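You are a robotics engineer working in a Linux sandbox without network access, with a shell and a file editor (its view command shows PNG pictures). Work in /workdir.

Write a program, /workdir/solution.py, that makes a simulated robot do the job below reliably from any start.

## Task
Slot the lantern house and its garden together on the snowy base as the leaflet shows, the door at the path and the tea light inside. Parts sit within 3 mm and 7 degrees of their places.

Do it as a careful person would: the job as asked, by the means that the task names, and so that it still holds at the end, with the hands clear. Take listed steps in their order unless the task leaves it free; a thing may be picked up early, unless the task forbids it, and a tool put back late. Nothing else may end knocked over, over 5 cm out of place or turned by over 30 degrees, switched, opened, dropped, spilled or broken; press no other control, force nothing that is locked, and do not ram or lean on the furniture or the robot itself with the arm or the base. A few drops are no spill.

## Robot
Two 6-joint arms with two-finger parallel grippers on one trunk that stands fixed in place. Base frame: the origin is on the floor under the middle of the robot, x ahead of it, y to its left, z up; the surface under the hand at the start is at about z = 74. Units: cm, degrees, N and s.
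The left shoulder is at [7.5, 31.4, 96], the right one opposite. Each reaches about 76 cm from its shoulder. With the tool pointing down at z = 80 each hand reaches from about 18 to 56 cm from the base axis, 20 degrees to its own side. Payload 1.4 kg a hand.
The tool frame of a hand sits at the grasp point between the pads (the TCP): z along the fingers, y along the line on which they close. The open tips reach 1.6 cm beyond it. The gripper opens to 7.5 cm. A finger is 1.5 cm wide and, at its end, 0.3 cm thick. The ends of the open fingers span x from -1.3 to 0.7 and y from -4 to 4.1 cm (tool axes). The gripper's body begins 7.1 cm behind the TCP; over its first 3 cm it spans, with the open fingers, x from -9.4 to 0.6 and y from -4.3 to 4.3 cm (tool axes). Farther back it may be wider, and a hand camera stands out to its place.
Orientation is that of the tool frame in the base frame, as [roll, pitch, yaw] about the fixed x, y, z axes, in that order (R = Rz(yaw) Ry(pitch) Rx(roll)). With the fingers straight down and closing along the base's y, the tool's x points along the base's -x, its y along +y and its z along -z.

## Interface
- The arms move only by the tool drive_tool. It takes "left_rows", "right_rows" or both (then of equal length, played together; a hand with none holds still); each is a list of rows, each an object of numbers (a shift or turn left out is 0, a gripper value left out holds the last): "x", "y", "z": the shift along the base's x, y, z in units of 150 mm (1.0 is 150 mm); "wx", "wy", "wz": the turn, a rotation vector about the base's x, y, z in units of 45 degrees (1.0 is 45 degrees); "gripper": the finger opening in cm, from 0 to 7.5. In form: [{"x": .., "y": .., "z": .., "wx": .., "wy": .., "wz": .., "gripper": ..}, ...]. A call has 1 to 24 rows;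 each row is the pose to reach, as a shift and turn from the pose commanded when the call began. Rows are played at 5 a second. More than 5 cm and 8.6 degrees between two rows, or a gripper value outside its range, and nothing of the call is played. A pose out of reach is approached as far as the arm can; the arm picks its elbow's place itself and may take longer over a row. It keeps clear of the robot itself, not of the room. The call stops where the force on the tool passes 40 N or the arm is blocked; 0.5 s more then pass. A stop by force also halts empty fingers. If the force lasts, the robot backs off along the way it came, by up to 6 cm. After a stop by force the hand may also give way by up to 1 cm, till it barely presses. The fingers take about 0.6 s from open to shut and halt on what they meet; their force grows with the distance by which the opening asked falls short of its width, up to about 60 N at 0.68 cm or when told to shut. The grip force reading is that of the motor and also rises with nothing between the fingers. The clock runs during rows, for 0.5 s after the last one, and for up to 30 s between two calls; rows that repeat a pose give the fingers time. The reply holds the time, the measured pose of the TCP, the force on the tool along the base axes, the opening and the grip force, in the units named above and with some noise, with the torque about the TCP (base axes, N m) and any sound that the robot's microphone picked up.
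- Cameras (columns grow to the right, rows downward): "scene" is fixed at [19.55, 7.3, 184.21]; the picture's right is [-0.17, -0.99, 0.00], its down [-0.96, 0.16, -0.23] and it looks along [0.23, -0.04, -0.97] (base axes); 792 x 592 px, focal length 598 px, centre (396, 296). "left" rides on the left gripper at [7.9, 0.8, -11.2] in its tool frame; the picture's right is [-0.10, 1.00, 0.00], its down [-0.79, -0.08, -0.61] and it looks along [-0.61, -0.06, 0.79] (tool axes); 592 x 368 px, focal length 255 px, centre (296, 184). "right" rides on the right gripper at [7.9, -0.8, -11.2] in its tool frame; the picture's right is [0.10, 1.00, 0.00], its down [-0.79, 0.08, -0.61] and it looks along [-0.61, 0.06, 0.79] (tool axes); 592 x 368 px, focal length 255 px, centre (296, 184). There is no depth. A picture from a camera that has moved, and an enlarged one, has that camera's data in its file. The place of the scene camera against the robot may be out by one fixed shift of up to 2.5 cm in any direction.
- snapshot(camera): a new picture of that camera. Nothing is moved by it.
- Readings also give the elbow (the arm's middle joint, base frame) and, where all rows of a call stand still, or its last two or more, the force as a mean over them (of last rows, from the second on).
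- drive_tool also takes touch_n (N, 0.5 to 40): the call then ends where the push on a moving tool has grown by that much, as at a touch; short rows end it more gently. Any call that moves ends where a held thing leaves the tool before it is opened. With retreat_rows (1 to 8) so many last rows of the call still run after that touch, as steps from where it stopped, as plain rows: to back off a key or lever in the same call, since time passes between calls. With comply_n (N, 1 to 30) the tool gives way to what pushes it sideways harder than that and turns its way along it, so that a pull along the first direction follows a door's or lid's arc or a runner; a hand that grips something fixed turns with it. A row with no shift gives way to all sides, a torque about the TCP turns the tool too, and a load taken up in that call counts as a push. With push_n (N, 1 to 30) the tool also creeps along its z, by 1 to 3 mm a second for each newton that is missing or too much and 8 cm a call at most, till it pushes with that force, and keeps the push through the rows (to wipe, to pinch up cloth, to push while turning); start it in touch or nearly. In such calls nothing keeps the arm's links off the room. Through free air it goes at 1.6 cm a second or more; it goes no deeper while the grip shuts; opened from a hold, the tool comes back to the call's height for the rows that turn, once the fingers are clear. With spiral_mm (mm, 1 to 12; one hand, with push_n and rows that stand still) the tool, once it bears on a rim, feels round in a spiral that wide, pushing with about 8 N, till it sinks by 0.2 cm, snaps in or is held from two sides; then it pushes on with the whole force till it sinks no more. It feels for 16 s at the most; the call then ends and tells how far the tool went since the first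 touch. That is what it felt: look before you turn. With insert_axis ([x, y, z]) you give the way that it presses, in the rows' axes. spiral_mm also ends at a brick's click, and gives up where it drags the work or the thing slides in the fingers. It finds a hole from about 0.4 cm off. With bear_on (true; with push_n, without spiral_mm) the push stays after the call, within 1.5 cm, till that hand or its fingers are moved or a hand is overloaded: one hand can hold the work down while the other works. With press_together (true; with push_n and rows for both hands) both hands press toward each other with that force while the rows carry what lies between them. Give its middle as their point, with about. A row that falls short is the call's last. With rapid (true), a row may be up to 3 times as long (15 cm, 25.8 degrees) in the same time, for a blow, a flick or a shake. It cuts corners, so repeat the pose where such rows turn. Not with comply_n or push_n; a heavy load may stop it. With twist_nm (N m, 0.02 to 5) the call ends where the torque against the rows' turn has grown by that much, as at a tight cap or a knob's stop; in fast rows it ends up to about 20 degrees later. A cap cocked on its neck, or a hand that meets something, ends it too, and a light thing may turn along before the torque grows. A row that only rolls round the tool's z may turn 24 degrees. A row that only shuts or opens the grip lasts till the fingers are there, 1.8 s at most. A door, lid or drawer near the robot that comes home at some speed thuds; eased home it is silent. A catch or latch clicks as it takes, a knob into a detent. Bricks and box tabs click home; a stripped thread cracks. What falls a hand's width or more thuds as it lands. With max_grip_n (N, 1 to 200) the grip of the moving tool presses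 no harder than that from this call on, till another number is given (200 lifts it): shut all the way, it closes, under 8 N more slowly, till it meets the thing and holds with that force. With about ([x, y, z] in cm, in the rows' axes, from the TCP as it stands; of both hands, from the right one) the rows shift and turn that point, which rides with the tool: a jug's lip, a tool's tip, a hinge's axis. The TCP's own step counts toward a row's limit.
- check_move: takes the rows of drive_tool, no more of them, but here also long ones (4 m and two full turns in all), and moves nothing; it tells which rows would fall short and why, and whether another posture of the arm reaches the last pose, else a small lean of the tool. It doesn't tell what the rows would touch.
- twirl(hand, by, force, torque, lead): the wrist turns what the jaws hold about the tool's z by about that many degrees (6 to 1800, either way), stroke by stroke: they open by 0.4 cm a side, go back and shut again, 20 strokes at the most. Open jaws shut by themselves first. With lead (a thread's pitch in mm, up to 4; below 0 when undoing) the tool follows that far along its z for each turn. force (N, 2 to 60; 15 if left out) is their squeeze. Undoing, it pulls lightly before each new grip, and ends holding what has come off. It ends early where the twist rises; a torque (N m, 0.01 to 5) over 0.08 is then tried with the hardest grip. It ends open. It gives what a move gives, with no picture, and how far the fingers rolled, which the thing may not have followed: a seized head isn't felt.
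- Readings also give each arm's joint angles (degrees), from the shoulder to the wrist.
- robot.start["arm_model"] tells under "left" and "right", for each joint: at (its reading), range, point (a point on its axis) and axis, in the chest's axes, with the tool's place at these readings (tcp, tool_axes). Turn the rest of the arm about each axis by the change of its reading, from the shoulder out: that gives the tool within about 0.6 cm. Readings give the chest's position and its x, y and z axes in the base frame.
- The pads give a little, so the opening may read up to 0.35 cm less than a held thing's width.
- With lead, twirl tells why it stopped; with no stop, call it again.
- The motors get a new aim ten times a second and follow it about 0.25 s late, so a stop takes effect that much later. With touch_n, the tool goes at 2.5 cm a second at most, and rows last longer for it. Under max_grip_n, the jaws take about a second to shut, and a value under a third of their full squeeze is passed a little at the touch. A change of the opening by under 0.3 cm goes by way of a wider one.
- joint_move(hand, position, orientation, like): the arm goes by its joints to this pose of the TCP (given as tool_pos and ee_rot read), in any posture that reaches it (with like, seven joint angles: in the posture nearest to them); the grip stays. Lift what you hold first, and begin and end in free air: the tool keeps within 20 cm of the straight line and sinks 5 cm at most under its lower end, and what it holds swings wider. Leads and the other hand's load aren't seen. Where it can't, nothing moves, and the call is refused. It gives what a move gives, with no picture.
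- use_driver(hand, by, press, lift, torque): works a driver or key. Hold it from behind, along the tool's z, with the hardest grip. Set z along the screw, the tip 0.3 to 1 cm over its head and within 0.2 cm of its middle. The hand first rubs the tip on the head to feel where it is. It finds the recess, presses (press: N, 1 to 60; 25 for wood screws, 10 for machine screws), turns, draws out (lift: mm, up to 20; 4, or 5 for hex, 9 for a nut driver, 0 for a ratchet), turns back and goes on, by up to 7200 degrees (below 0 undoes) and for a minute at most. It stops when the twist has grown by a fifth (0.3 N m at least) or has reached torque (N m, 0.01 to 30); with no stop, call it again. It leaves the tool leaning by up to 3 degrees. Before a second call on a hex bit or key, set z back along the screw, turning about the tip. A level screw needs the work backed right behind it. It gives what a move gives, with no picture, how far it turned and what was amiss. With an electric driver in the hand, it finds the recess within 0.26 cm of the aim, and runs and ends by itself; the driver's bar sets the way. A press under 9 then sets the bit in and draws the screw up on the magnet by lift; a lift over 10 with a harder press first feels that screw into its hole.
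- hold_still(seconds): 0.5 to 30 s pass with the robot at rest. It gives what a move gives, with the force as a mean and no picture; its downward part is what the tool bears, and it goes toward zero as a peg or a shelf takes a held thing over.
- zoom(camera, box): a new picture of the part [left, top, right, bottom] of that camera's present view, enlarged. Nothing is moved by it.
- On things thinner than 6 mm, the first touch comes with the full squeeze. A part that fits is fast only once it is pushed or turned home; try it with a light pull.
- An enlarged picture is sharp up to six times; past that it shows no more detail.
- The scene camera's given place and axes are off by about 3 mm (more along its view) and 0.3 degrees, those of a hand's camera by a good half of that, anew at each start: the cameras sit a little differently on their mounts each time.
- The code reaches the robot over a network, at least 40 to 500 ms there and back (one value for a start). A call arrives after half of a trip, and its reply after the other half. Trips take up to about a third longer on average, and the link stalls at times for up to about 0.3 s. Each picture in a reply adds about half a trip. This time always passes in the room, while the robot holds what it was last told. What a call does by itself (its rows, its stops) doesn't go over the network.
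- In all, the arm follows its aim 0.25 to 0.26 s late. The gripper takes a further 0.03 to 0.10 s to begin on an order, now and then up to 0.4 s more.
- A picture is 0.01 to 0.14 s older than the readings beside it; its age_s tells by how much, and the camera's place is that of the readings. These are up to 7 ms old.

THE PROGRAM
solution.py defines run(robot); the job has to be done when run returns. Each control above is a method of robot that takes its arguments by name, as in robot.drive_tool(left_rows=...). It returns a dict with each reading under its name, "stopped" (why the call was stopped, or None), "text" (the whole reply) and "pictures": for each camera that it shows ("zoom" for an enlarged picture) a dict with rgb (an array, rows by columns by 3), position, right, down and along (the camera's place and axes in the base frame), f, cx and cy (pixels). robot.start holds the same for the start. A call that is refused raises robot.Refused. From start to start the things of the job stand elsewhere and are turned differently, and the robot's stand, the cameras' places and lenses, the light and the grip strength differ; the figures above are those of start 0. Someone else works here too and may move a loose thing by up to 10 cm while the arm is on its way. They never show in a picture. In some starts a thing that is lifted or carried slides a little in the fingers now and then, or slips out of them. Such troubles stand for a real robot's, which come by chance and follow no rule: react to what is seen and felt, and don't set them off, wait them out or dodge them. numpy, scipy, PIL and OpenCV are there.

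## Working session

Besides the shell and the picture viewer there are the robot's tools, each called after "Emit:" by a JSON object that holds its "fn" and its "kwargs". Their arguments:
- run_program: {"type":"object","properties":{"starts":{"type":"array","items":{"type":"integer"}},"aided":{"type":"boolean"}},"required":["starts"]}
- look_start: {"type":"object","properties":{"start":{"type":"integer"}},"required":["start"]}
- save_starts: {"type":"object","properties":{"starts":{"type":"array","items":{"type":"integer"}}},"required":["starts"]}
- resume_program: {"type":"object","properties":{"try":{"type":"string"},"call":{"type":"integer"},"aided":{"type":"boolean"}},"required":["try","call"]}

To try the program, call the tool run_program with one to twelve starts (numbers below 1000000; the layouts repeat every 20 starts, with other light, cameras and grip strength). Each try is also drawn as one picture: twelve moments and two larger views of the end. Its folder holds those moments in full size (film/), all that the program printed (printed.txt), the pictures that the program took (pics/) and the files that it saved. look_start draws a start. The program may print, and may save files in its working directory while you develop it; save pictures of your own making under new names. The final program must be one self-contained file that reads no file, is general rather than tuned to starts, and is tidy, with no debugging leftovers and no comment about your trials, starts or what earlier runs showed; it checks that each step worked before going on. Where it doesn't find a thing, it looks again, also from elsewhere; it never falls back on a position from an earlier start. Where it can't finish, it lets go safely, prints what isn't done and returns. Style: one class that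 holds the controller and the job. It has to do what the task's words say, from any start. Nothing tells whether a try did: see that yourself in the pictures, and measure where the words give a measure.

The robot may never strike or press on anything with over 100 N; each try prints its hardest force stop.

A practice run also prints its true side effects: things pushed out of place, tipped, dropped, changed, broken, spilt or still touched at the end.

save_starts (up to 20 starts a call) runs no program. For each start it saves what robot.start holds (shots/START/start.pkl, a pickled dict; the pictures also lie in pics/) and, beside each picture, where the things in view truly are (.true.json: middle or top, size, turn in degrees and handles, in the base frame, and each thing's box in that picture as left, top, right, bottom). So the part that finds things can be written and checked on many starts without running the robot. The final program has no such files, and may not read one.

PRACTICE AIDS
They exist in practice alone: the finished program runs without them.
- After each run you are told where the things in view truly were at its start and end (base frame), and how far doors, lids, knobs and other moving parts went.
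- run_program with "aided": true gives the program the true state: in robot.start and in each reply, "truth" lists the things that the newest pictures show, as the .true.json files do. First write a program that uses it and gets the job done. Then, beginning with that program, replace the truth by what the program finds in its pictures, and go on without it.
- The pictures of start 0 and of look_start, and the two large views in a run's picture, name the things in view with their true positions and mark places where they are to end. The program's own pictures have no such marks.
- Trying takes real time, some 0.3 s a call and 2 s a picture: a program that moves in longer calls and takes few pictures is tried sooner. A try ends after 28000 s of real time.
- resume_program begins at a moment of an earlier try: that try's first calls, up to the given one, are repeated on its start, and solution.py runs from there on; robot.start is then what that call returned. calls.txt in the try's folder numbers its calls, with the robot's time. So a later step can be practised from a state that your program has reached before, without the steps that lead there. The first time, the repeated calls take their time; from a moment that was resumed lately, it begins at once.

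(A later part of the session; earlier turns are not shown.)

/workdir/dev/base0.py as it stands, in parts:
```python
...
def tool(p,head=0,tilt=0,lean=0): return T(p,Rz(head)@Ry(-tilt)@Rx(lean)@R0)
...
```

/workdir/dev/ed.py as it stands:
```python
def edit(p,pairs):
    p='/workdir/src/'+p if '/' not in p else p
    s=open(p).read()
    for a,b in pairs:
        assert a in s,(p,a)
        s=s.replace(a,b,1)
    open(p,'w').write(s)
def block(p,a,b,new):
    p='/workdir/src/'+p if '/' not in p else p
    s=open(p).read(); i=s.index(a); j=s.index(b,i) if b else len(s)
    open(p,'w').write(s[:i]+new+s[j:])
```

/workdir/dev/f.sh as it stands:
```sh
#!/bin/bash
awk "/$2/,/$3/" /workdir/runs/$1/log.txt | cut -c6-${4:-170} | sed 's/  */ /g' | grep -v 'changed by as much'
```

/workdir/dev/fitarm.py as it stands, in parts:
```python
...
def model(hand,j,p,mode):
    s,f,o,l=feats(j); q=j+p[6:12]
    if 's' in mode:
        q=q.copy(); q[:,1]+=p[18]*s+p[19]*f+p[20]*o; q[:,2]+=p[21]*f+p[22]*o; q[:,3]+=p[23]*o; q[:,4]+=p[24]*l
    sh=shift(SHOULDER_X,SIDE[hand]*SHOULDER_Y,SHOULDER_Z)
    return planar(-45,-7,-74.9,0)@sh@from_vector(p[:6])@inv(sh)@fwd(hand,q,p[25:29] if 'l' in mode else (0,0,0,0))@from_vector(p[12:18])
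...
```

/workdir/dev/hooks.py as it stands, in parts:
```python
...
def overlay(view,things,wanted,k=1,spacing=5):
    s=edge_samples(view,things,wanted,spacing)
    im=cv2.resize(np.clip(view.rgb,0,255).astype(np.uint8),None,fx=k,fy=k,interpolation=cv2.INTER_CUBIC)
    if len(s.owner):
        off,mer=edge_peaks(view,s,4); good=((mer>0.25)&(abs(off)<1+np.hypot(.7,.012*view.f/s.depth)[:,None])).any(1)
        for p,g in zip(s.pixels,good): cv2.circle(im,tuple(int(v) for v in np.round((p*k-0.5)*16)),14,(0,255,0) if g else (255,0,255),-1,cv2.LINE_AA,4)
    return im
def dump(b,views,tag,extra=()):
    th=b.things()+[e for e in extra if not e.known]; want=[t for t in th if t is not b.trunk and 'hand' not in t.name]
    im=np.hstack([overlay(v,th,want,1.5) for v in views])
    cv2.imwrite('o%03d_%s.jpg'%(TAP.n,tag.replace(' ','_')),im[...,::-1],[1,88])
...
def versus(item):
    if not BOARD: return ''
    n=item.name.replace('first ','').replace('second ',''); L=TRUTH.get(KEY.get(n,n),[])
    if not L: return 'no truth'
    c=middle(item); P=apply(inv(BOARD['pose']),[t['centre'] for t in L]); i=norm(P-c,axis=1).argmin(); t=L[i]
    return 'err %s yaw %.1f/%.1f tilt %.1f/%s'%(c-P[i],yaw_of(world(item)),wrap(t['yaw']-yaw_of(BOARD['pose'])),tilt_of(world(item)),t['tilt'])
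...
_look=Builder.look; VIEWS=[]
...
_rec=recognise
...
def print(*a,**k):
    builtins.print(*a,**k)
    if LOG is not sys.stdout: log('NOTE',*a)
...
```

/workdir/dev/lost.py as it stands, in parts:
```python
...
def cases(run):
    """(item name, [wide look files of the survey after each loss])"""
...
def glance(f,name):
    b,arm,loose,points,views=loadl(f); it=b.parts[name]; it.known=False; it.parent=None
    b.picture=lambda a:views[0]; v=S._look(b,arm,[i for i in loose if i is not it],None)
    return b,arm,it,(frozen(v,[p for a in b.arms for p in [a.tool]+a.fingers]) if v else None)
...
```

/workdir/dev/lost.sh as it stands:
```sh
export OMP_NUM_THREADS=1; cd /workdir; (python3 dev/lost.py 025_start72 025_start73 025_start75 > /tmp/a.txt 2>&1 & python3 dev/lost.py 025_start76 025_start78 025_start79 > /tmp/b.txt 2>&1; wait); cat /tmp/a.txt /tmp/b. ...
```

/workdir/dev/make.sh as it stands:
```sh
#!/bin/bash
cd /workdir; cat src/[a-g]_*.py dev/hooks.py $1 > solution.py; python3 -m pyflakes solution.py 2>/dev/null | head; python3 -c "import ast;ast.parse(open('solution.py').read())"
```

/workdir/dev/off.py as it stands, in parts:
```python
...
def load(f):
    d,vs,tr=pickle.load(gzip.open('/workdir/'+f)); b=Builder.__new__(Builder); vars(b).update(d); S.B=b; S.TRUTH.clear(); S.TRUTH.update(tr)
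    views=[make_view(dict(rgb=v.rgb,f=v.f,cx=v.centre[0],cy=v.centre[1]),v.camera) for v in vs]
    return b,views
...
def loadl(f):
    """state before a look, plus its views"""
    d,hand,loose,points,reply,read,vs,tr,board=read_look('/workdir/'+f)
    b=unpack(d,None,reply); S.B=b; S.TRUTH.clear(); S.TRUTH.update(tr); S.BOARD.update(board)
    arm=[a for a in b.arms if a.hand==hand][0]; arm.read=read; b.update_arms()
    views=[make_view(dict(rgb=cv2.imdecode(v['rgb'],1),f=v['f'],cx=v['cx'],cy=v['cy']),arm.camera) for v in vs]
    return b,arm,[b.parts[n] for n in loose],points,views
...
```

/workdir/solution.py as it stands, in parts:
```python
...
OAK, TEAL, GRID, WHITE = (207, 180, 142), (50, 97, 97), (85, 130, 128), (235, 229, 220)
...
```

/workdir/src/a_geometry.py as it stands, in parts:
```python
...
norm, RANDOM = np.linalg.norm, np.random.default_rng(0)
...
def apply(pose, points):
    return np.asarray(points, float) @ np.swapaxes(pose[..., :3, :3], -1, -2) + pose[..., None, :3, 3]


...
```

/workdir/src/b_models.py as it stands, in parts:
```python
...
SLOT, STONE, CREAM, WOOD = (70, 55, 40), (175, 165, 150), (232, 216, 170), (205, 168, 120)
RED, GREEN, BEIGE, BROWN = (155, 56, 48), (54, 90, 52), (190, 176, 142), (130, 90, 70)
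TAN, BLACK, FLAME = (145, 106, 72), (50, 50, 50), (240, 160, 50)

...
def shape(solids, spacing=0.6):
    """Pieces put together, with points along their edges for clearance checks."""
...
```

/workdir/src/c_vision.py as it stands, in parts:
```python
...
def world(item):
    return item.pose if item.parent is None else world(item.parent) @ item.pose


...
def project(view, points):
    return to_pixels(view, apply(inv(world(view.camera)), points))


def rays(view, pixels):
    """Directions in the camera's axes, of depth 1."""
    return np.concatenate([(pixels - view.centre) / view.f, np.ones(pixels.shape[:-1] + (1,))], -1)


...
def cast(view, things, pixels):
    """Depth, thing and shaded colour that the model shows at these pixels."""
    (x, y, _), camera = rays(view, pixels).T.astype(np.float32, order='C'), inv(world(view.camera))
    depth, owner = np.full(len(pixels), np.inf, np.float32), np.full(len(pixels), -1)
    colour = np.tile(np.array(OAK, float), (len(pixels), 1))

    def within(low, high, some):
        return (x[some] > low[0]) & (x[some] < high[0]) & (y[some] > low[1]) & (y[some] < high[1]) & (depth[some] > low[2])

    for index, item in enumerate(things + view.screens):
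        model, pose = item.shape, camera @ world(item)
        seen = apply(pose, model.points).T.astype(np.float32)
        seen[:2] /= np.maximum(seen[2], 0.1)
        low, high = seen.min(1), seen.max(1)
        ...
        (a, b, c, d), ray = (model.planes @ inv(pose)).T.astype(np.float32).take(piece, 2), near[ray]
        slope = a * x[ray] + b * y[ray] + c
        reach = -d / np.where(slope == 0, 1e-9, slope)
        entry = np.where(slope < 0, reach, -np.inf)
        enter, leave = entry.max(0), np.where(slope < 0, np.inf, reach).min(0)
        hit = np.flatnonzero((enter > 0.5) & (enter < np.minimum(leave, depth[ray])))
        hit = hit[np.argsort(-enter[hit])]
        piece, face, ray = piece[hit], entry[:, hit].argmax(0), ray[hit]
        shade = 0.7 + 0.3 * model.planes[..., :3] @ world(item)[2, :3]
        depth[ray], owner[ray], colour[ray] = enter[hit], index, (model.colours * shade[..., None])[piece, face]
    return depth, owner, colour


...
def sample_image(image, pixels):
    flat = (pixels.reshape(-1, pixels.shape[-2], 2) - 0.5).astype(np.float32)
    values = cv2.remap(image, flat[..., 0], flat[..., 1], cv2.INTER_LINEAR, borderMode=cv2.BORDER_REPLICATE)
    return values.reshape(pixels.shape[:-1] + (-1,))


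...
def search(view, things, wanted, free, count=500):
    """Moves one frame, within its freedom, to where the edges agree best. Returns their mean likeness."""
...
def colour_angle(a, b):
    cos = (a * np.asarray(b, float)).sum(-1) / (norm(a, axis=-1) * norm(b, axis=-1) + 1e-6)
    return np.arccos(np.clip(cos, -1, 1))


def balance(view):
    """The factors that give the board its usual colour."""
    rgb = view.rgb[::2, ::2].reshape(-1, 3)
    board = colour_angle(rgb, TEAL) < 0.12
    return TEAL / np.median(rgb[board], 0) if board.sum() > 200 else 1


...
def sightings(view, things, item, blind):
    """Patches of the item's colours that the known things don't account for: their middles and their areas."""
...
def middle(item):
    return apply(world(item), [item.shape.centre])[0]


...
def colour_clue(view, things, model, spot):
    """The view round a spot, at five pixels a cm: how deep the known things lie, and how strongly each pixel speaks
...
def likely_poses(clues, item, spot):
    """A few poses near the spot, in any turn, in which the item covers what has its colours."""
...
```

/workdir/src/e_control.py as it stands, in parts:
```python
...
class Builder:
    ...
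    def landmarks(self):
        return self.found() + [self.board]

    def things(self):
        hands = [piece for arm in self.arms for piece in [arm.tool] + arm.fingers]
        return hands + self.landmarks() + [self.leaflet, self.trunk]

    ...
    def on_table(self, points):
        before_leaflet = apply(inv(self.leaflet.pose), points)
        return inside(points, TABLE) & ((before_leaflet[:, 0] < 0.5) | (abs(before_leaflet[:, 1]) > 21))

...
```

```bash
cd /workdir && cp -r src src_v5 && python3 - <<'E'
import sys; sys.path.insert(0,'dev')
from ed import *
edit('b_models.py',[("(54, 90, 52), (190, 176, 142)","(66, 115, 72), (205, 190, 153)"),("(145, 106, 72), (50, 50, 50)","(160, 119, 76), (50, 50, 50)")])
edit('c_vision.py',[("shade = 0.7 + 0.3 * model.planes[..., :3] @ world(item)[2, :3]","shade = np.maximum(0.57 + 0.43 * model.planes[..., :3] @ world(item)[2, :3], 0.4)")])
E
bash dev/make.sh; time bash dev/lost.sh
```

```text
72 279 second gable 2 m 58/92 err [0.14 0.29 0.24] yaw -175. || 0.61/114 m 45/89 err [ 0.11 -0.34 -0.22] yaw -178.8/-0.1 tilt 4.5/0 2s
72 279 second gable 2 m 6/36 err [-11.27 -5.51 -2.19] yaw || 0.59/17 m 2/58 err [-11.14 -2.24 -2.3 ] yaw 159.4/-0.1 tilt 130.7/0 4s
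72 548 first tabbed half 2 m 30/28 err [ 0.27 -0.31 -1.02] yaw 2. || 0.57/40 m 26/36 err [ 0.15 -0.23 -0.46] yaw 0.5/-2.1 tilt 75.4/65 2s
72 672 second tabbed half 2 m 38/42 err [ 0.23 0.02 -0.24] yaw -8 || 0.28/71 m 26/42 err [-0. -0.5 0.34] yaw -81.1/-90.1 tilt 93.1/97 2s
72 004 fence 2 m 10/18 err [-0.56 0.43 1.98] yaw -7 || 0.38/97 m 10/17 err [-0.04 0.41 1.22] yaw 0.8/-153.1 tilt 50.1/0 2s
72 004 fence 2 m 0/0 err [-13.7 -38.84 1.28] yaw || 0.00/14 m -2/5 err [-10.52 -39.42 0.54] yaw -163.1/-153.1 tilt 54.9/0 4s
73 187 window wall 2 m 141/109 err [ 0.35 -0.03 -0.33] yaw 88 || 0.94/113 m 132/114 err [-0.11 -0.04 0.21] yaw 90.6/-90.0 tilt 57.6/59 2s
73 499 snowman 2 m -0/2 err [19.12 19.99 0.35] yaw 88 || 0.73/9 m -0/2 err [19.06 20.76 0.39] yaw 109.4/-90.0 tilt 56.2/104 2s
73 499 snowman 2 m 0/0 err [ 5.75 12.62 -1.63] yaw 65 || 0.00/0 m 0/0 err [ 5.75 12.62 -1.63] yaw 65.8/-90.0 tilt 89.7/104 4s
73 923 fence 2 m 1/2 err [-0.72 -0.79 -2.53] yaw -4 || 0.00/0 m 1/2 err [-0.72 -0.79 -2.53] yaw -46.5/-47.0 tilt 105.7/21 2s
73 923 fence 2 m 2/3 err [-5.27 18.56 -0.72] yaw -8 || 0.61/2 m 0/3 err [-5.25 18.74 -0.65] yaw -87.8/-47.0 tilt 23.4/21 4s
75 083 tea light 2 m 14/15 err [0. 0.03 0.13] yaw -126. || 0.86/27 m 13/15 err [-0.07 -0.05 0.09] yaw -18.0/176.0 tilt 2.9/0 3s
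75 083 tea light 2 m 2/4 err [30.29 37.33 0.2 ] yaw 74 || 0.13/15 m 0/0 err [34.96 35.93 -0.03] yaw -175.7/176.0 tilt 55.2/0 5s
75 328 second gable 2 m 74/94 err [0.06 0.04 0.15] yaw -176. || 0.62/90 m 67/100 err [-0.01 0.09 0.12] yaw -179.8/0.0 tilt 0.1/0 2s
75 328 second gable 2 m 0/0 err [-8.1 41.15 -1.62] yaw 12 || 0.00/0 m 0/0 err [-7.28 41.01 -5.18] yaw 132.9/15.0 tilt 120.5/0 4s
75 428 roof 2 m 198/156 err [-0.12 -0.01 0. ] yaw 83 || 0.87/213 m 184/153 err [-0.03 0.02 0.02] yaw -93.6/-94.0 tilt 0.0/0 2s
75 642 second tabbed half 2 m 28/29 err [-0.42 -0.21 0.17] yaw -2 || 0.94/30 m 23/31 err [-0.01 -0.04 0.01] yaw -23.3/157.0 tilt 89.5/90 2s
76 165 door wall 2 m 83/104 err [-0.18 0.07 0.4 ] yaw 17 || 0.96/131 m 67/99 err [-0.01 -0.05 0.11] yaw 163.8/-16.0 tilt 103.6/104 2s
76 397 second gable 2 m 5/42 err [ -7.37 -13.24 0.22] yaw || 0.06/70 m -17/84 err [ -6.18 -12.3 2.94] yaw -41.5/-3.0 tilt 70.0/64 3s
76 397 second gable 2 m 3/32 err [25.36 -0.07 -1.17] yaw 14 || 0.46/11 m -2/21 err [24.4 -2.93 -1.15] yaw -161.8/-3.0 tilt 70.7/64 5s
76 637 second tabbed half 2 m 4/9 err [ 0.63 0.73 -3.64] yaw -8 || 0.00/0 m 2/3 err [ 4.45 0.09 -3.78] yaw 113.5/-175.0 tilt 97.1/0 2s
76 803 snowman 2 m 0/0 err [31.93 6.69 -4.09] yaw 64 || 0.00/0 m 0/0 err [31.93 6.69 -4.09] yaw 64.7/-176.0 tilt 99.9/0 2s
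76 803 snowman 2 m -1/2 err [ 7.96 -51.52 -3.61] yaw || 0.00/1 m -1/2 err [ 7.45 -53.99 -3.51] yaw 32.6/-176.0 tilt 114.4/0 4s
78 069 chimney 2 m 12/23 err [-0. -0.28 0.19] yaw -1 || 0.81/41 m 10/25 err [-0.03 0.03 0.09] yaw 2.2/175.0 tilt 2.1/0 2s
025_start78 door wall no spots
78 837 snowman 2 m -0/1 err [33.96 20.25 -2.64] yaw 89 || 0.50/2 m -0/2 err [34.25 21.59 -2.61] yaw 101.7/-58.0 tilt 120.0/99 2s
78 837 snowman 2 m -1/2 err [15.59 17.85 0.29] yaw -1 || 0.51/9 m -2/2 err [ 8.68 15.68 -1.77] yaw -117.1/-58.0 tilt 109.3/99 4s
79 238 first gable 2 m 1/20 err [ 3.67 57.99 -3.13] yaw 11 || 0.00/0 m 0/0 err [ 1.57 57.49 0.43] yaw 138.0/0.0 tilt 50.0/36 2s
79 238 first gable 2 m 69/104 err [-0.06 0.04 -0.2 ] yaw -1 || 0.70/103 m 65/109 err [ 0. -0.06 0.03] yaw -179.4/0.0 tilt 35.4/36 5s
79 372 second gable 2 m 14/54 err [ 7.86 51.53 -1.33] yaw 53 || 0.55/39 m 4/62 err [ 9.67 51.59 -3.56] yaw 43.8/-90.0 tilt 79.1/17 2s
79 372 second gable 2 m 0/3 err [24.11 61.01 -1.8 ] yaw -1 || 0.59/5 m 0/6 err [17.65 66.24 4.25] yaw -19.6/-146.0 tilt 45.7/90 4s
79 557 second tabbed half 2 m 36/41 err [ 0.07 -0.02 -0.1 ] yaw -8 || 0.39/70 m 35/41 err [ 0.03 0.07 -0.04] yaw -88.9/-90.0 tilt 95.9/97 2s
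real	0m48.075s
user	1m25.225s
sys	0m5.891s
```

```bash
cd /workdir && cat > dev/lost2.py <<'E'
import sys; sys.path.insert(0,'/workdir')
from dev.lost import *
S.LOG=open('/dev/null','w'); ims=[]
for spec in sys.argv[1:]:
    run,c=spec.split(':')
    for name,fs in cases(run):
        if not fs or int(re.findall(r'l(\d+)\.pk',fs[0])[0])!=int(c): continue
        G=[]
        for f in fs[:2]:
            b,arm,it,g=glance(f,name)
            if g: G.append(g)
        th=b.landmarks()+[b.leaflet]
        spots,areas=sightings(G[-1],th,it,[b.leaflet]); spots=spots[np.argsort(-areas)]; spots=spots[b.on_table(spots)][:2]
        spot=spots[0]; clues=[colour_clue(g,th,it.shape,spot) for g in G]; P=likely_poses(clues,it,spot)
        S._rec(G,th+[it],it,P,0.3,5); print(name,it.share,it.amount,versus(it))
        row=[]
        for g in G:
            im=overlay(g,th+[it],[it],4,3); p=(project(g,[middle(it)])[0]*4).astype(int); p=np.clip(p,250,np.array(im.shape[1::-1])-250)
            row.append(im[p[1]-250:p[1]+250,p[0]-250:p[0]+250])
        ims+=row
cv2.imwrite('/tmp/m.png',np.hstack(ims)[...,::-1])
E
export OMP_NUM_THREADS=1; python3 dev/lost2.py 025_start79:557 025_start72:672 | tail; cat dev/raw2.py
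```

```text
second tabbed half 0.42658059864273834 68.70987899750116 err [ 0.06  0.11 -0.09] yaw -88.9/-90.0 tilt 95.2/97
second tabbed half 0.4100572493045525 74.01369671625818 err [ 0.04  0.01 -0.01] yaw -88.9/-90.1 tilt 95.8/97
import sys,glob,re; sys.path.insert(0,'/workdir')
from dev.off import *
def near(a):
    run,c=a.split(':'); return min(glob.glob('/workdir/runs/%s/l*.pk'%run),key=lambda f:abs(int(re.findall(r'l(\d+)\.pk',f)[0])-int(c)-0.1)).replace('/workdir/','')
if __name__=='__main__':
  ims=[]
  for a in sys.argv[2:]:
    k=0 if a.endswith('w') else -1; f=near(a.rstrip('w')); b,arm,loose,points,views=loadl(f); im=cv2.resize(views[k].rgb.astype(np.uint8),(592,368),interpolation=cv2.INTER_CUBIC)
    cv2.putText(im,f[9:],(4,14),0,0.5,(255,255,0),1); ims.append(im)
  c=int(sys.argv[1]); ims+=[ims[0]*0]*(-len(ims)%c)
  cv2.imwrite('/tmp/m.png',np.vstack([np.hstack(ims[i:i+c]) for i in range(0,len(ims),c)])[...,::-1])
```

View /tmp/m.png

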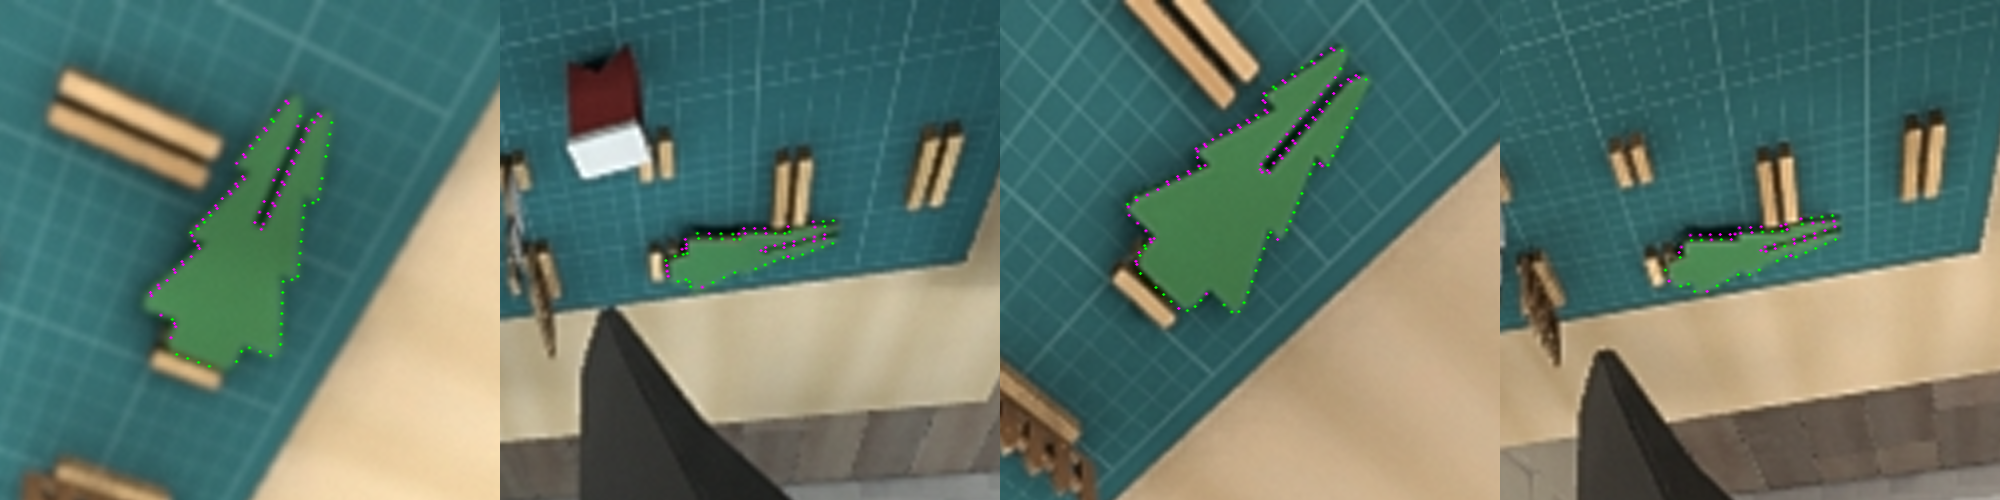

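```bash
cd /workdir && bash dev/f.sh 025_start79 "c557" "c700" 150 2>/dev/null | head -5; grep -n "second tabbed half" runs/025_start79/log.txt | sed -n 1,400p | awk '$2>"c556"' | cut -c1-150 | head -30
```

```text
c557 look left True [-0.06 0.07 -0.07 0.01 0.05 -0.19] board 0.80/499
c557 base 0.98/58 [-0.08 -0.05 0. 0. -0. 0.21] err [-0.08 -0.07 0.05] yaw -0.3/-1.0 tilt 0.0/0
c557 chimney 0.97/26 [ 0.01 0.03 0.01 -0.19 0.12 -0.09] err [-0.04 -0.02 0.03] yaw 98.1/-82.0 tilt 1.3/0
c559 look left True [-0. 0.03 0.02 0.07 0.03 0. ] board 0.84/717
c559 second tabbed half 0.06/249 [-0.15 0. 0. 1.06 -0.41 -0.06] err [ 4.17 0.19 12.89] yaw -89.6/-90.0 tilt 1.3/97
519:1538 c559        second tabbed half 0.06/249 [-0.15  0.    0.    1.06 -0.41 -0.06] err [ 4.17  0.19 12.89] yaw -89.6/-90.0 tilt 1.3/97
521:1543 c561        second tabbed half 0.00/191 [-0.01  0.    0.    0.17 -0.07 -0.03] err [3.99 0.02 3.3 ] yaw -90.0/-90.0 tilt 0.2/97
523:1547 c563        second tabbed half 0.04/92 [-0.03 -0.   -0.18 -0.83 -0.23  0.01] err [16.46 -4.75 -0.18] yaw -0.3/0.0 tilt 0.9/0
524:1551 c564   recognise second tabbed half 12 [-5.86 24.46  0.13] 0.13/94 err [-0.86 -1.54 -0.47] yaw -3.0/-90.0 tilt 87.4/97 1.3s
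525:1556 c564   recognise second tabbed half 96 [-5.93 22.88  2.  ] 0.22/68 err [-0.93 -3.12  1.4 ] yaw -26.3/-90.0 tilt 25.2/97 5.7s
531:1576 c572        second tabbed half 0.05/58 [0. 0. 0. 0. 0. 0.] err [4.  0.  3.3] yaw -90.0/-90.0 tilt 0.0/97
532:1580 c573   recognise second tabbed half 12 [-4.56 27.29 -0.08] 0.40/82 err [ 0.44  1.29 -0.68] yaw -77.5/-90.0 tilt 88.8/97 1.9s
533:1587 c573   recognise second tabbed half 96 [-4.63 26.95  2.3 ] 0.34/184 err [0.37 0.95 1.7 ] yaw 111.5/-90.0 tilt 97.2/97 7.1s
538:1608 c579        second tabbed half 0.05/335 [-0.2   0.25  0.    3.97 -0.93  0.04] err [ 4.22  0.28 12.88] yaw -89.6/-90.0 tilt 4.2/97
540:1613 c581        second tabbed half 0.02/206 [-0.03  0.    0.    0.26 -0.15 -0.03] err [3.98 0.04 3.3 ] yaw -90.0/-90.0 tilt 0.3/97
542:1618 c583        second tabbed half 0.03/105 [-0.01  0.    0.04  0.71 -0.55  0.01] err [16.48 -4.83  0.04] yaw -0.5/0.0 tilt 0.9/0
543:1622 c584   recognise second tabbed half 12 [-7.07 25.88 -0.14] 0.00/34 err [-2.07 -0.12 -0.74] yaw -90.8/-90.0 tilt 82.4/97 2.2s
544:1633 c584   recognise second tabbed half 96 [-6.41 22.14  2.12] 0.35/171 err [-1.41 -3.86  1.52] yaw -89.8/-90.0 tilt 16.0/97 11.1s
549:1653 c589        second tabbed half 0.02/221 [ 0.13  0.38 -0.03 -0.83  0.35 -0.09] err [ 4.68 -0.13 12.85] yaw -89.7/-90.0 tilt 0.8/97
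551:1657 c591        second tabbed half 0.00/86 [0. 0. 0. 0. 0. 0.] err [4.  0.  3.3] yaw -90.0/-90.0 tilt 0.0/97
553:1661 c593        second tabbed half 0.03/158 [-0.   -0.   -0.04  0.08 -0.12  0.  ] err [16.56 -4.87 -0.04] yaw -0.6/0.0 tilt 0.1/0
554:1664 c594   recognise second tabbed half 12 [-4.64 27.23 -0.17] 0.37/45 err [ 0.36  1.23 -0.77] yaw -86.2/-90.0 tilt 95.0/97 1.4s
555:1672 c594   recognise second tabbed half 96 [-4.41 25.31  3.57] 0.68/172 err [ 0.59 -0.69  2.97] yaw -70.8/-90.0 tilt 81.8/97 7.6s
556:1672 c594   released second tabbed half [ -9.08  33.14   1.8   50.43 -66.58 -36.45] 0.68/172 not seated
557:1673 c594 STEP second tabbed half HANDOVER left 8.1 [  0.     0.22   0.77 -54.34  54.34  77.6 ] w 4.8 [  1.87  -5.5   13.19  43.05   3.88 -20.52] 
559:1690 c600        second tabbed half 0.04/269 [ 0.33 -0.16 -0.04 -0.04  0.86  0.08] err [ 0.74 -1.07  3.02] yaw -69.8/-90.0 tilt 81.3/97
560:1690 c600 NOTE the second tabbed half is not where it was; looking round
566:1703 c606        second tabbed half 0.03/261 [ 0.02 -0.06  0.05  0.    0.46  0.22] err [ 0.71 -1.16  3.01] yaw -69.2/-90.0 tilt 81.0/97
568:1709 c608        second tabbed half 0.06/169 [-0.03 -0.   -0.    2.61 -0.11 -0.39] err [3.82 0.04 3.3 ] yaw -90.4/-90.0 tilt 2.6/97
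569:1713 c609   recognise second tabbed half 12 [-5.78 24.53  0.03] 0.11/100 err [-0.78 -1.47 -0.57] yaw -4.1/-90.0 tilt 86.9/97 2.5s
570:1726 c609   recognise second tabbed half 96 [-6.03 23.06  1.2 ] 0.32/155 err [-1.03 -2.94  0.6 ] yaw 45.4/-90.0 tilt 105.1/97 12.4s
575:1745 c615        second tabbed half 0.01/126 [0. 0. 0. 0. 0. 0.] err [ 0.74 -1.07  3.02] yaw -69.8/-90.0 tilt 81.3/97
577:1748 c617        second tabbed half 0.05/19 [0. 0. 0. 0. 0. 0.] err [4.  0.  3.3] yaw -90.0/-90.0 tilt 0.0/97
578:1751 c618   recognise second tabbed half 12 [-5.   27.12  0.01] 0.36/86 err [ 0.    1.12 -0.59] yaw -90.6/-90.0 tilt 97.6/97 1.2s
579:1756 c618   recognise second tabbed half 96 [-5.1  25.    3.41] 0.62/162 err [-0.1  -1.    2.81] yaw 22.7/-90.0 tilt 63.6/97 5.0s
```

```bash
cd /workdir && ls runs/025_start79/pics | grep -E "^(564|573|584|594)_.*png"; python3 - <<'E'
import cv2,glob,numpy as np
fs=[glob.glob('/workdir/runs/025_start79/pics/%d_*.png'%c)[0] for c in (564,573,584,594)]
ims=[cv2.resize(cv2.imread(f),(592,368)) for f in fs]
cv2.imwrite('/tmp/m.png',np.vstack([np.hstack(ims[:2]),np.hstack(ims[2:])]))
E
```

```text
564_left.pngTraceback (most recent call last):
  File "<stdin>", line 2, in <module>
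IndexError: list index out of range
```

View /tmp/m.png

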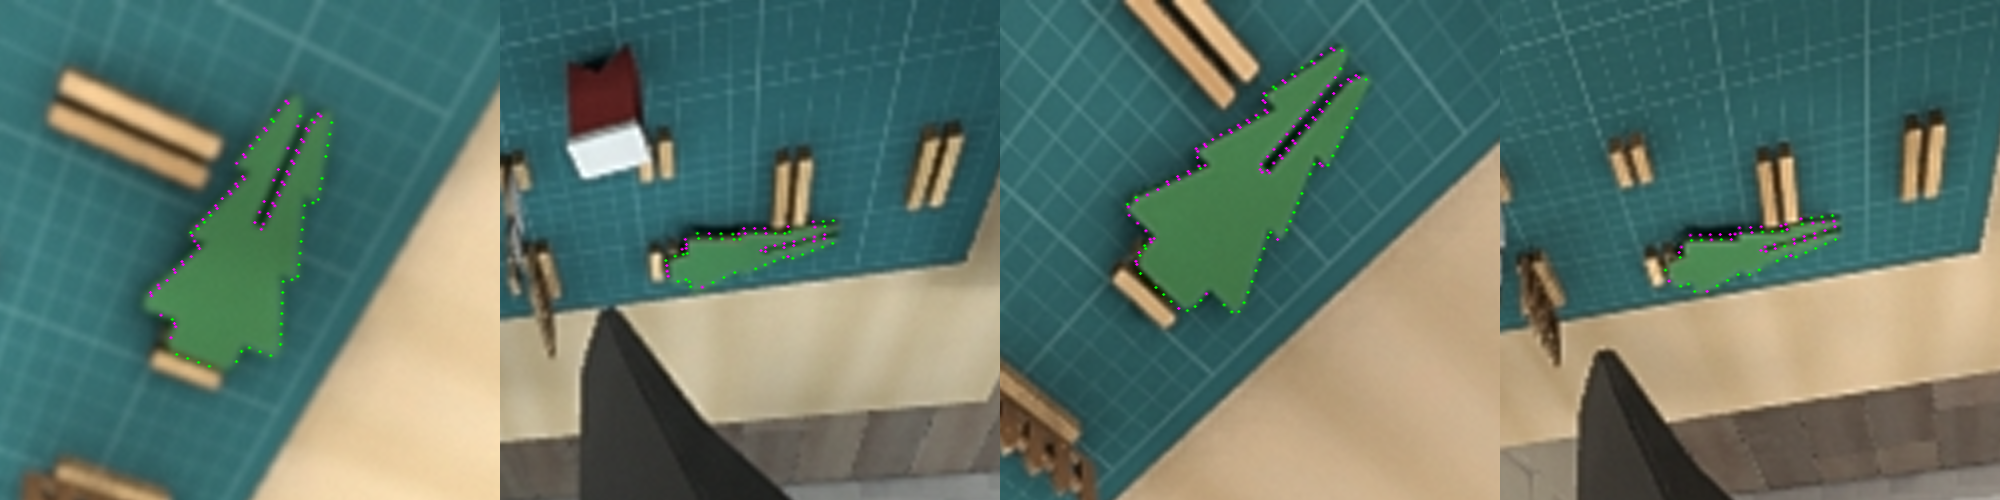

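```bash
cd /workdir && ls runs/025_start79/pics | wc -l; ls runs/025_start79/pics | grep png | awk -F_ '$1>555 && $1<610' | tr '\n' ' '; export OMP_NUM_THREADS=1; python3 dev/raw2.py 3 025_start79:561 025_start79:572 025_start79:581 025_start79:600 025_start79:606 025_start79:615
```

```text
990
559_left.png 560_zoom.png 561_right.png 562_zoom.png 564_left.png 565_zoom.png 566_right.png 567_zoom.png 569_left.png 570_zoom.png 571_right.png 572_zoom.png 580_left.png 581_zoom.png 582_right.png 583_zoom.png 588_left.png 589_zoom.png 592_left.png 593_zoom.png 595_left.png 596_zoom.png 598_left.png 599_zoom.png 608_left.png 609_left.png 
```

View /tmp/m.png

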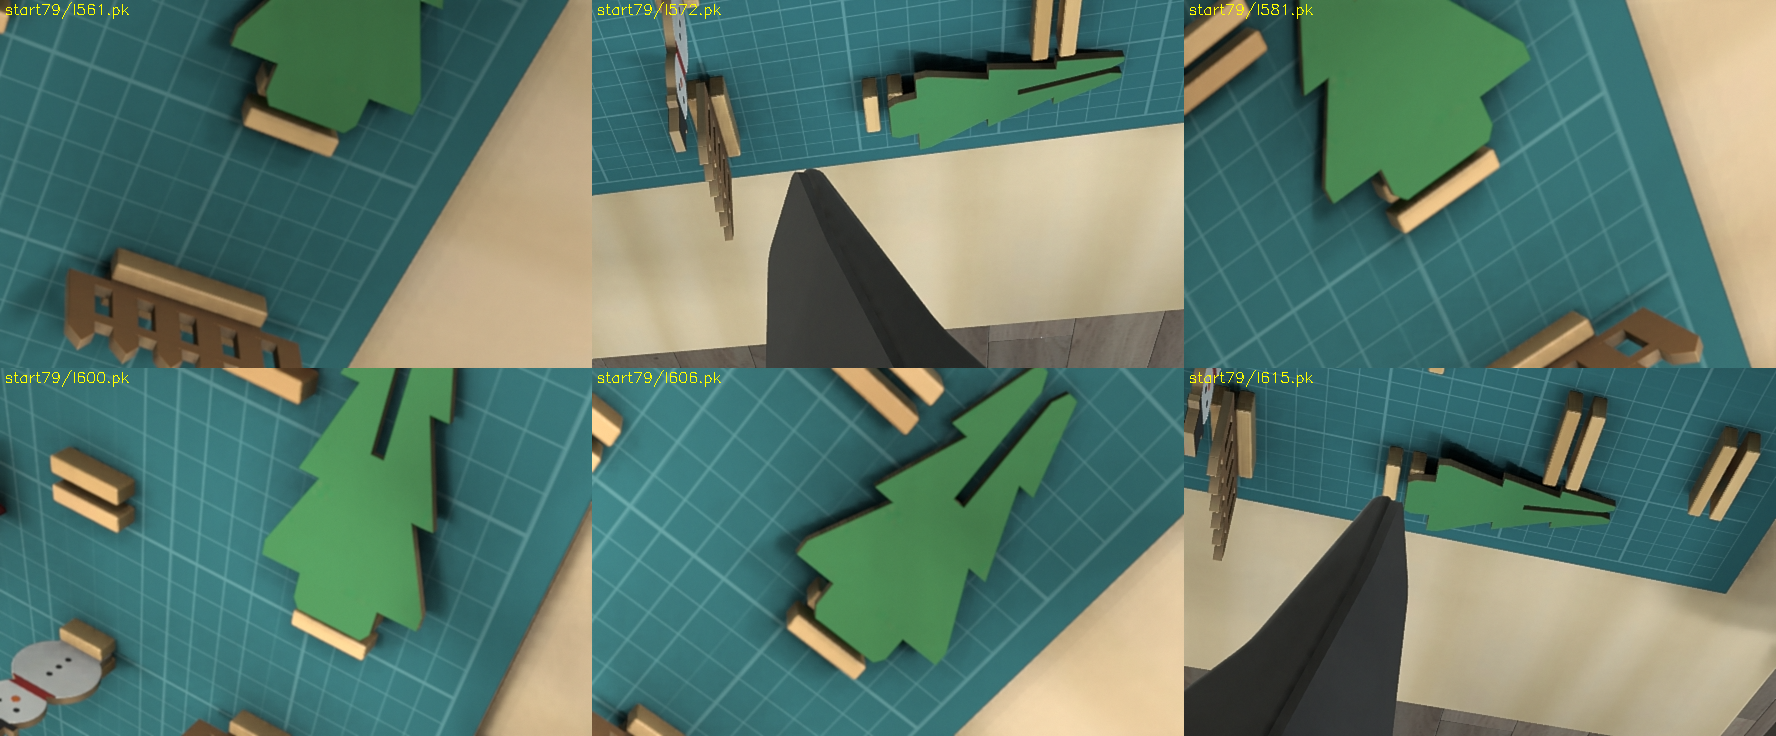

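```bash
cd /workdir && cat > dev/shade.py <<'E'
import sys,glob,re; sys.path.insert(0,'/workdir')
from dev.off import *
S.LOG=open('/dev/null','w')
rng=np.random.default_rng(1); rows=[]
fs=[f for r in ('025_start73','025_start75','025_start79','023_start60','023_start61') for f in rng.choice(glob.glob('/workdir/runs/%s/l*.pk'%r),14)]
for f in fs:
    b,arm,loose,points,views=loadl(f.replace('/workdir/',''))
    if len(views)<2: continue
    it=iter(views); b.picture=lambda a:next(it); b.close_up=lambda *a:next(it)
    if S._look(b,arm,loose,points) is None: continue
    v=views[1]; th=b.things(); k=balance(views[0])
    g=np.indices((92,148))[::-1].reshape(2,-1).T*4+2.0
    d,o,c=cast(v,th,g); cam=world(v.camera); P=apply(cam,rays(v,g)*np.minimum(d,200)[:,None]).reshape(92,148,3)
    n=np.cross(np.gradient(P,axis=0),np.gradient(P,axis=1)); n/=norm(n,axis=2,keepdims=True)+1e-9
    C=c.reshape(92,148,3); same=np.ones((92,148),bool)
    for ch in range(3): same&=ndimage.maximum_filter(C[...,ch],3)-ndimage.minimum_filter(C[...,ch],3)<0.5
    rgb=sample_image(v.rgb,g.reshape(92,148,2))*k; O=o.reshape(92,148)
    for i,t in enumerate(th):
        if not(t is b.board or t.name in b.parts) or t.share<0.7: continue
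        m=same&(O==i)
        if m.sum()<5: continue
        nz=n[m][:,2]; alb=C[m]/np.maximum(0.57+0.43*nz,0.4)[:,None]
        ok=colour_angle(rgb[m],alb)<0.15
        rows.append(np.c_[nz,P[m][:,2],rgb[m].sum(1)/alb.sum(1),np.full(m.sum(),t.parent is not None),alb.sum(1)][ok])
R=np.vstack(rows)
for par in (0,1):
  for lo,hi in ((-1,-0.25),(-0.25,0.25),(0.25,0.55),(0.55,0.85),(0.85,1.01)):
    print(par,'nz',lo,hi,end=': ')
    for a,z in ((0.02,0.4),(0.4,0.9),(0.9,1.5),(1.5,2.3),(2.3,3.2),(3.2,4.5),(4.5,7),(7,20)):
        m=(R[:,0]>lo)&(R[:,0]<=hi)&(R[:,1]>a)&(R[:,1]<z)&(R[:,3]==par)
        print('%.1f:%.2f(%d)'%(a,np.median(R[m,2]),m.sum()) if m.sum()>10 else '-',end=' ')
    print()
E
export OMP_NUM_THREADS=1; time python3 dev/shade.py | tail -12
```

```text
0 nz -1 -0.25: - - - - - - - - 
0 nz -0.25 0.25: 0.0:0.28(548) 0.4:0.36(1300) 0.9:0.41(1359) 1.5:0.38(3078) 2.3:0.28(5636) 3.2:0.65(578) 4.5:0.69(1156) 7.0:0.70(193) 
0 nz 0.25 0.55: - - - 1.5:0.34(105) - 3.2:0.60(12) 4.5:0.59(37) 7.0:0.73(29) 
0 nz 0.55 0.85: - 0.4:0.66(128) 0.9:0.67(184) 1.5:0.69(271) 2.3:0.72(175) 3.2:0.81(365) 4.5:0.82(185) 7.0:0.83(189) 
0 nz 0.85 1.01: - 0.4:0.92(2333) 0.9:0.80(191) 1.5:0.74(144300) 2.3:0.58(433) 3.2:0.83(320) - - 
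1 nz -1 -0.25: - - - - - - - - 
1 nz -0.25 0.25: - - - - 2.3:0.37(1051) 3.2:0.46(2940) 4.5:0.53(6364) 7.0:0.44(6045) 
1 nz 0.25 0.55: - - - - - 3.2:0.41(53) - 7.0:0.46(11) 
1 nz 0.55 0.85: - - - - - 3.2:0.47(19) - 7.0:0.58(11410) 
1 nz 0.85 1.01: - - - - - 3.2:0.58(929) 4.5:0.78(94) 7.0:0.36(1530) 
real	1m57.650s
user	1m58.689s
sys	0m1.669s
```

```bash
cd /workdir && cat > dev/reg.py <<'E'
"""redo saved looks; print shares and errors"""
import sys,glob,re,time; sys.path.insert(0,'/workdir')
from dev.off import *
from collections import defaultdict
S.LOG=open('/dev/null','w'); part=int(sys.argv[1])
rng=np.random.default_rng(1); out={}
fs=[f for r in ['023_start%d'%i for i in range(60,72)] for f in rng.choice(sorted(glob.glob('/workdir/runs/%s/l*.pk'%r)),14,replace=False)]
for f in fs[part::2]:
    b,arm,loose,points,views=loadl(f.replace('/workdir/',''))
    it=iter(views); b.picture=lambda a:next(it); b.close_up=lambda *a:next(it)
    try: r=S._look(b,arm,loose,points)
    except StopIteration: continue
    out[f]=dict(ok=r is not None,board=b.board.share,hand=arm.tool.pose,items={i.name:(i.share,i.amount,world(i),S.versus(i)) for i in loose if i.amount>15})
pickle.dump(out,open('/tmp/reg_%s_%d.pk'%(sys.argv[2],part),'wb'))
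E
cat > dev/regcmp.py <<'E'
import pickle,sys,re,numpy as np
from collections import defaultdict
L=lambda t:{k:v for p in (0,1) for k,v in pickle.load(open('/tmp/reg_%s_%d.pk'%(t,p),'rb')).items()}
A,B=L(sys.argv[1]),L(sys.argv[2]); K=[k for k in A if k in B]
print(len(K),'ok',sum(A[k]['ok'] for k in K),sum(B[k]['ok'] for k in K),'board %.3f %.3f'%tuple(np.mean([D[k]['board'] for k in K]) for D in (A,B)))
d=np.array([np.linalg.norm((A[k]['hand']-B[k]['hand'])[:3,3]) for k in K]); print('hand diff',np.percentile(d,[50,90,99,100]).round(3))
T=defaultdict(list)
def err(s):
    m=re.search(r'err \[(.*?)\]',s); return np.linalg.norm(np.array(m[1].split(),float)[:2]) if m else np.nan
for k in K:
    for n,a in A[k]['items'].items():
        if n in B[k]['items']:
            b=B[k]['items'][n]; T[n.replace('first ','').replace('second ','')].append((a[0],b[0],err(a[3]),err(b[3]),np.linalg.norm((a[2]-b[2])[:3,3])))
            if abs(a[0]-b[0])>0.25 or T[n.replace('first ','').replace('second ','')][-1][4]>0.25: print('  ',k[14:],n,'%.2f/%d %.2f/%d'%(*a[:2],*b[:2]),a[3][:26],b[3][:26])
for n,v in T.items():
    v=np.array(v); print('%-14s'%n,len(v),'share',v[:,:2].mean(0).round(3),'err',np.nanmedian(v[:,2:4],0).round(3),'diff max %.2f'%v[:,4].max())
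E
cat > dev/reg.sh <<'E'
export OMP_NUM_THREADS=1; cd /workdir; python3 dev/reg.py 0 $1 2>&1 | tail -5 & python3 dev/reg.py 1 $1 2>&1 | tail -5; wait
E
cat src_v5/[a-g]_*.py dev/hooks.py > solution.py; time bash dev/reg.sh old
python3 - <<'E'
import sys; sys.path.insert(0,'dev')
from ed import *
edit('c_vision.py',[("""    colour = np.tile(np.array(OAK, float), (len(pixels), 1))
""","""    colour, upward = np.tile(np.array(OAK, float), (len(pixels), 1)), np.ones(len(pixels))
"""),("""        shade = np.maximum(0.57 + 0.43 * model.planes[..., :3] @ world(item)[2, :3], 0.4)
        depth[ray], owner[ray], colour[ray] = enter[hit], index, (model.colours * shade[..., None])[piece, face]
    return depth, owner, colour
""","""        depth[ray], owner[ray], colour[ray] = enter[hit], index, model.colours[piece, face]
        upward[ray] = (model.planes[..., :3] @ world(item)[2, :3])[piece, face]
    height = apply(world(view.camera), rays(view, pixels) * np.minimum(depth, 200)[:, None])[:, 2]
    sidelight = 0.28 + 0.08 * height.clip(0, 4)
    return depth, owner, colour * (sidelight + (1 - sidelight) * upward.clip(0))[:, None]
"""),('''"""Depth, thing and shaded colour that the model shows at these pixels."""''','''"""Depth, thing and shaded colour that the model shows at these pixels. Little light falls on low, upright faces."""''')])
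E
bash dev/make.sh; bash dev/reg.sh new; python3 dev/regcmp.py old new | tail -40
```

```text
168 ok 168 168 board 0.910 0.899
hand diff [0.004 0.013 0.034 0.068]
   023_start64/l179.pk tea light 0.15/169 0.45/168 err [ 1.51  0.01 -0.26] ya err [ 0.11  0.04 -0.03] ya
   023_start68/l711.pk base 0.70/74 1.00/73 err [ 0.01 -0.15  0.06] ya err [ 0.01 -0.13  0.06] ya
   023_start60/l579.pk tea light 0.49/182 0.65/129 err [-0.54 -0.05 -0.05] ya err [-0.05 -0.05 -0.01] ya
   023_start60/l620.pk tea light 0.51/187 0.57/131 err [-0.55  0.04  0.04] ya err [-0.24  0.05  0.07] ya
   023_start64/l248.pk tea light 0.10/159 0.40/138 err [ 1.01  0.04 -0.02] ya err [ 0.02  0.05 -0.  ] ya
   023_start64/l174.pk tea light 0.10/161 0.41/188 err [ 1.42 -0.06 -0.28] ya err [ 0.   -0.02  0.06] ya
   023_start65/l150.pk base 0.66/602 0.70/606 err [-0.59 -0.14  0.05] ya err [-0.11 -0.09  0.05] ya
base           91 share [0.912 0.908] err [0.05 0.05] diff max 0.48
tea light      26 share [0.532 0.594] err [0.227 0.101] diff max 1.69
gable          46 share [0.619 0.64 ] err [0.055 0.055] diff max 0.12
door wall      31 share [0.785 0.778] err [0.051 0.054] diff max 0.02
window wall    28 share [0.747 0.744] err [0.041 0.041] diff max 0.02
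roof           14 share [0.881 0.858] err [0.065 0.067] diff max 0.05
tabbed half    21 share [0.632 0.636] err [0.057 0.057] diff max 0.02
snowman        7 share [0.562 0.523] err [0.072 0.072] diff max 0.02
chimney        12 share [0.875 0.861] err [0.06 0.06] diff max 0.03
pointed half   18 share [0.751 0.735] err [0.058 0.058] diff max 0.01
fence          7 share [0.529 0.543] err [0.05 0.05] diff max 0.00
real	1m54.941s
user	3m41.939s
sys	0m2.637s
```

```bash
cd /workdir && export OMP_NUM_THREADS=1; python3 - <<'E'
import sys; sys.path.insert(0,'/workdir')
from dev.lost import *
ims=[]
for spec in '025_start73:499 025_start73:923 025_start76:397 025_start76:637 025_start76:803 025_start78:837 025_start79:372'.split():
    run,c=spec.split(':')
    for name,fs in cases(run):
        if not fs or int(re.findall(r'l(\d+)\.pk',fs[0])[0])!=int(c): continue
        for f in fs[:2]:
            b,arm,loose,points,views=loadl(f); im=views[0].rgb.astype(np.uint8).copy()
            cv2.putText(im,f[9:]+' '+name,(4,14),0,0.5,(255,255,0),1); ims.append(im)
ims+=[ims[0]*0]*(-len(ims)%4)
cv2.imwrite('/tmp/m.png',np.vstack([np.hstack(ims[i:i+4]) for i in range(0,len(ims),4)])[...,::-1])
E
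```

```text
(no output)
```

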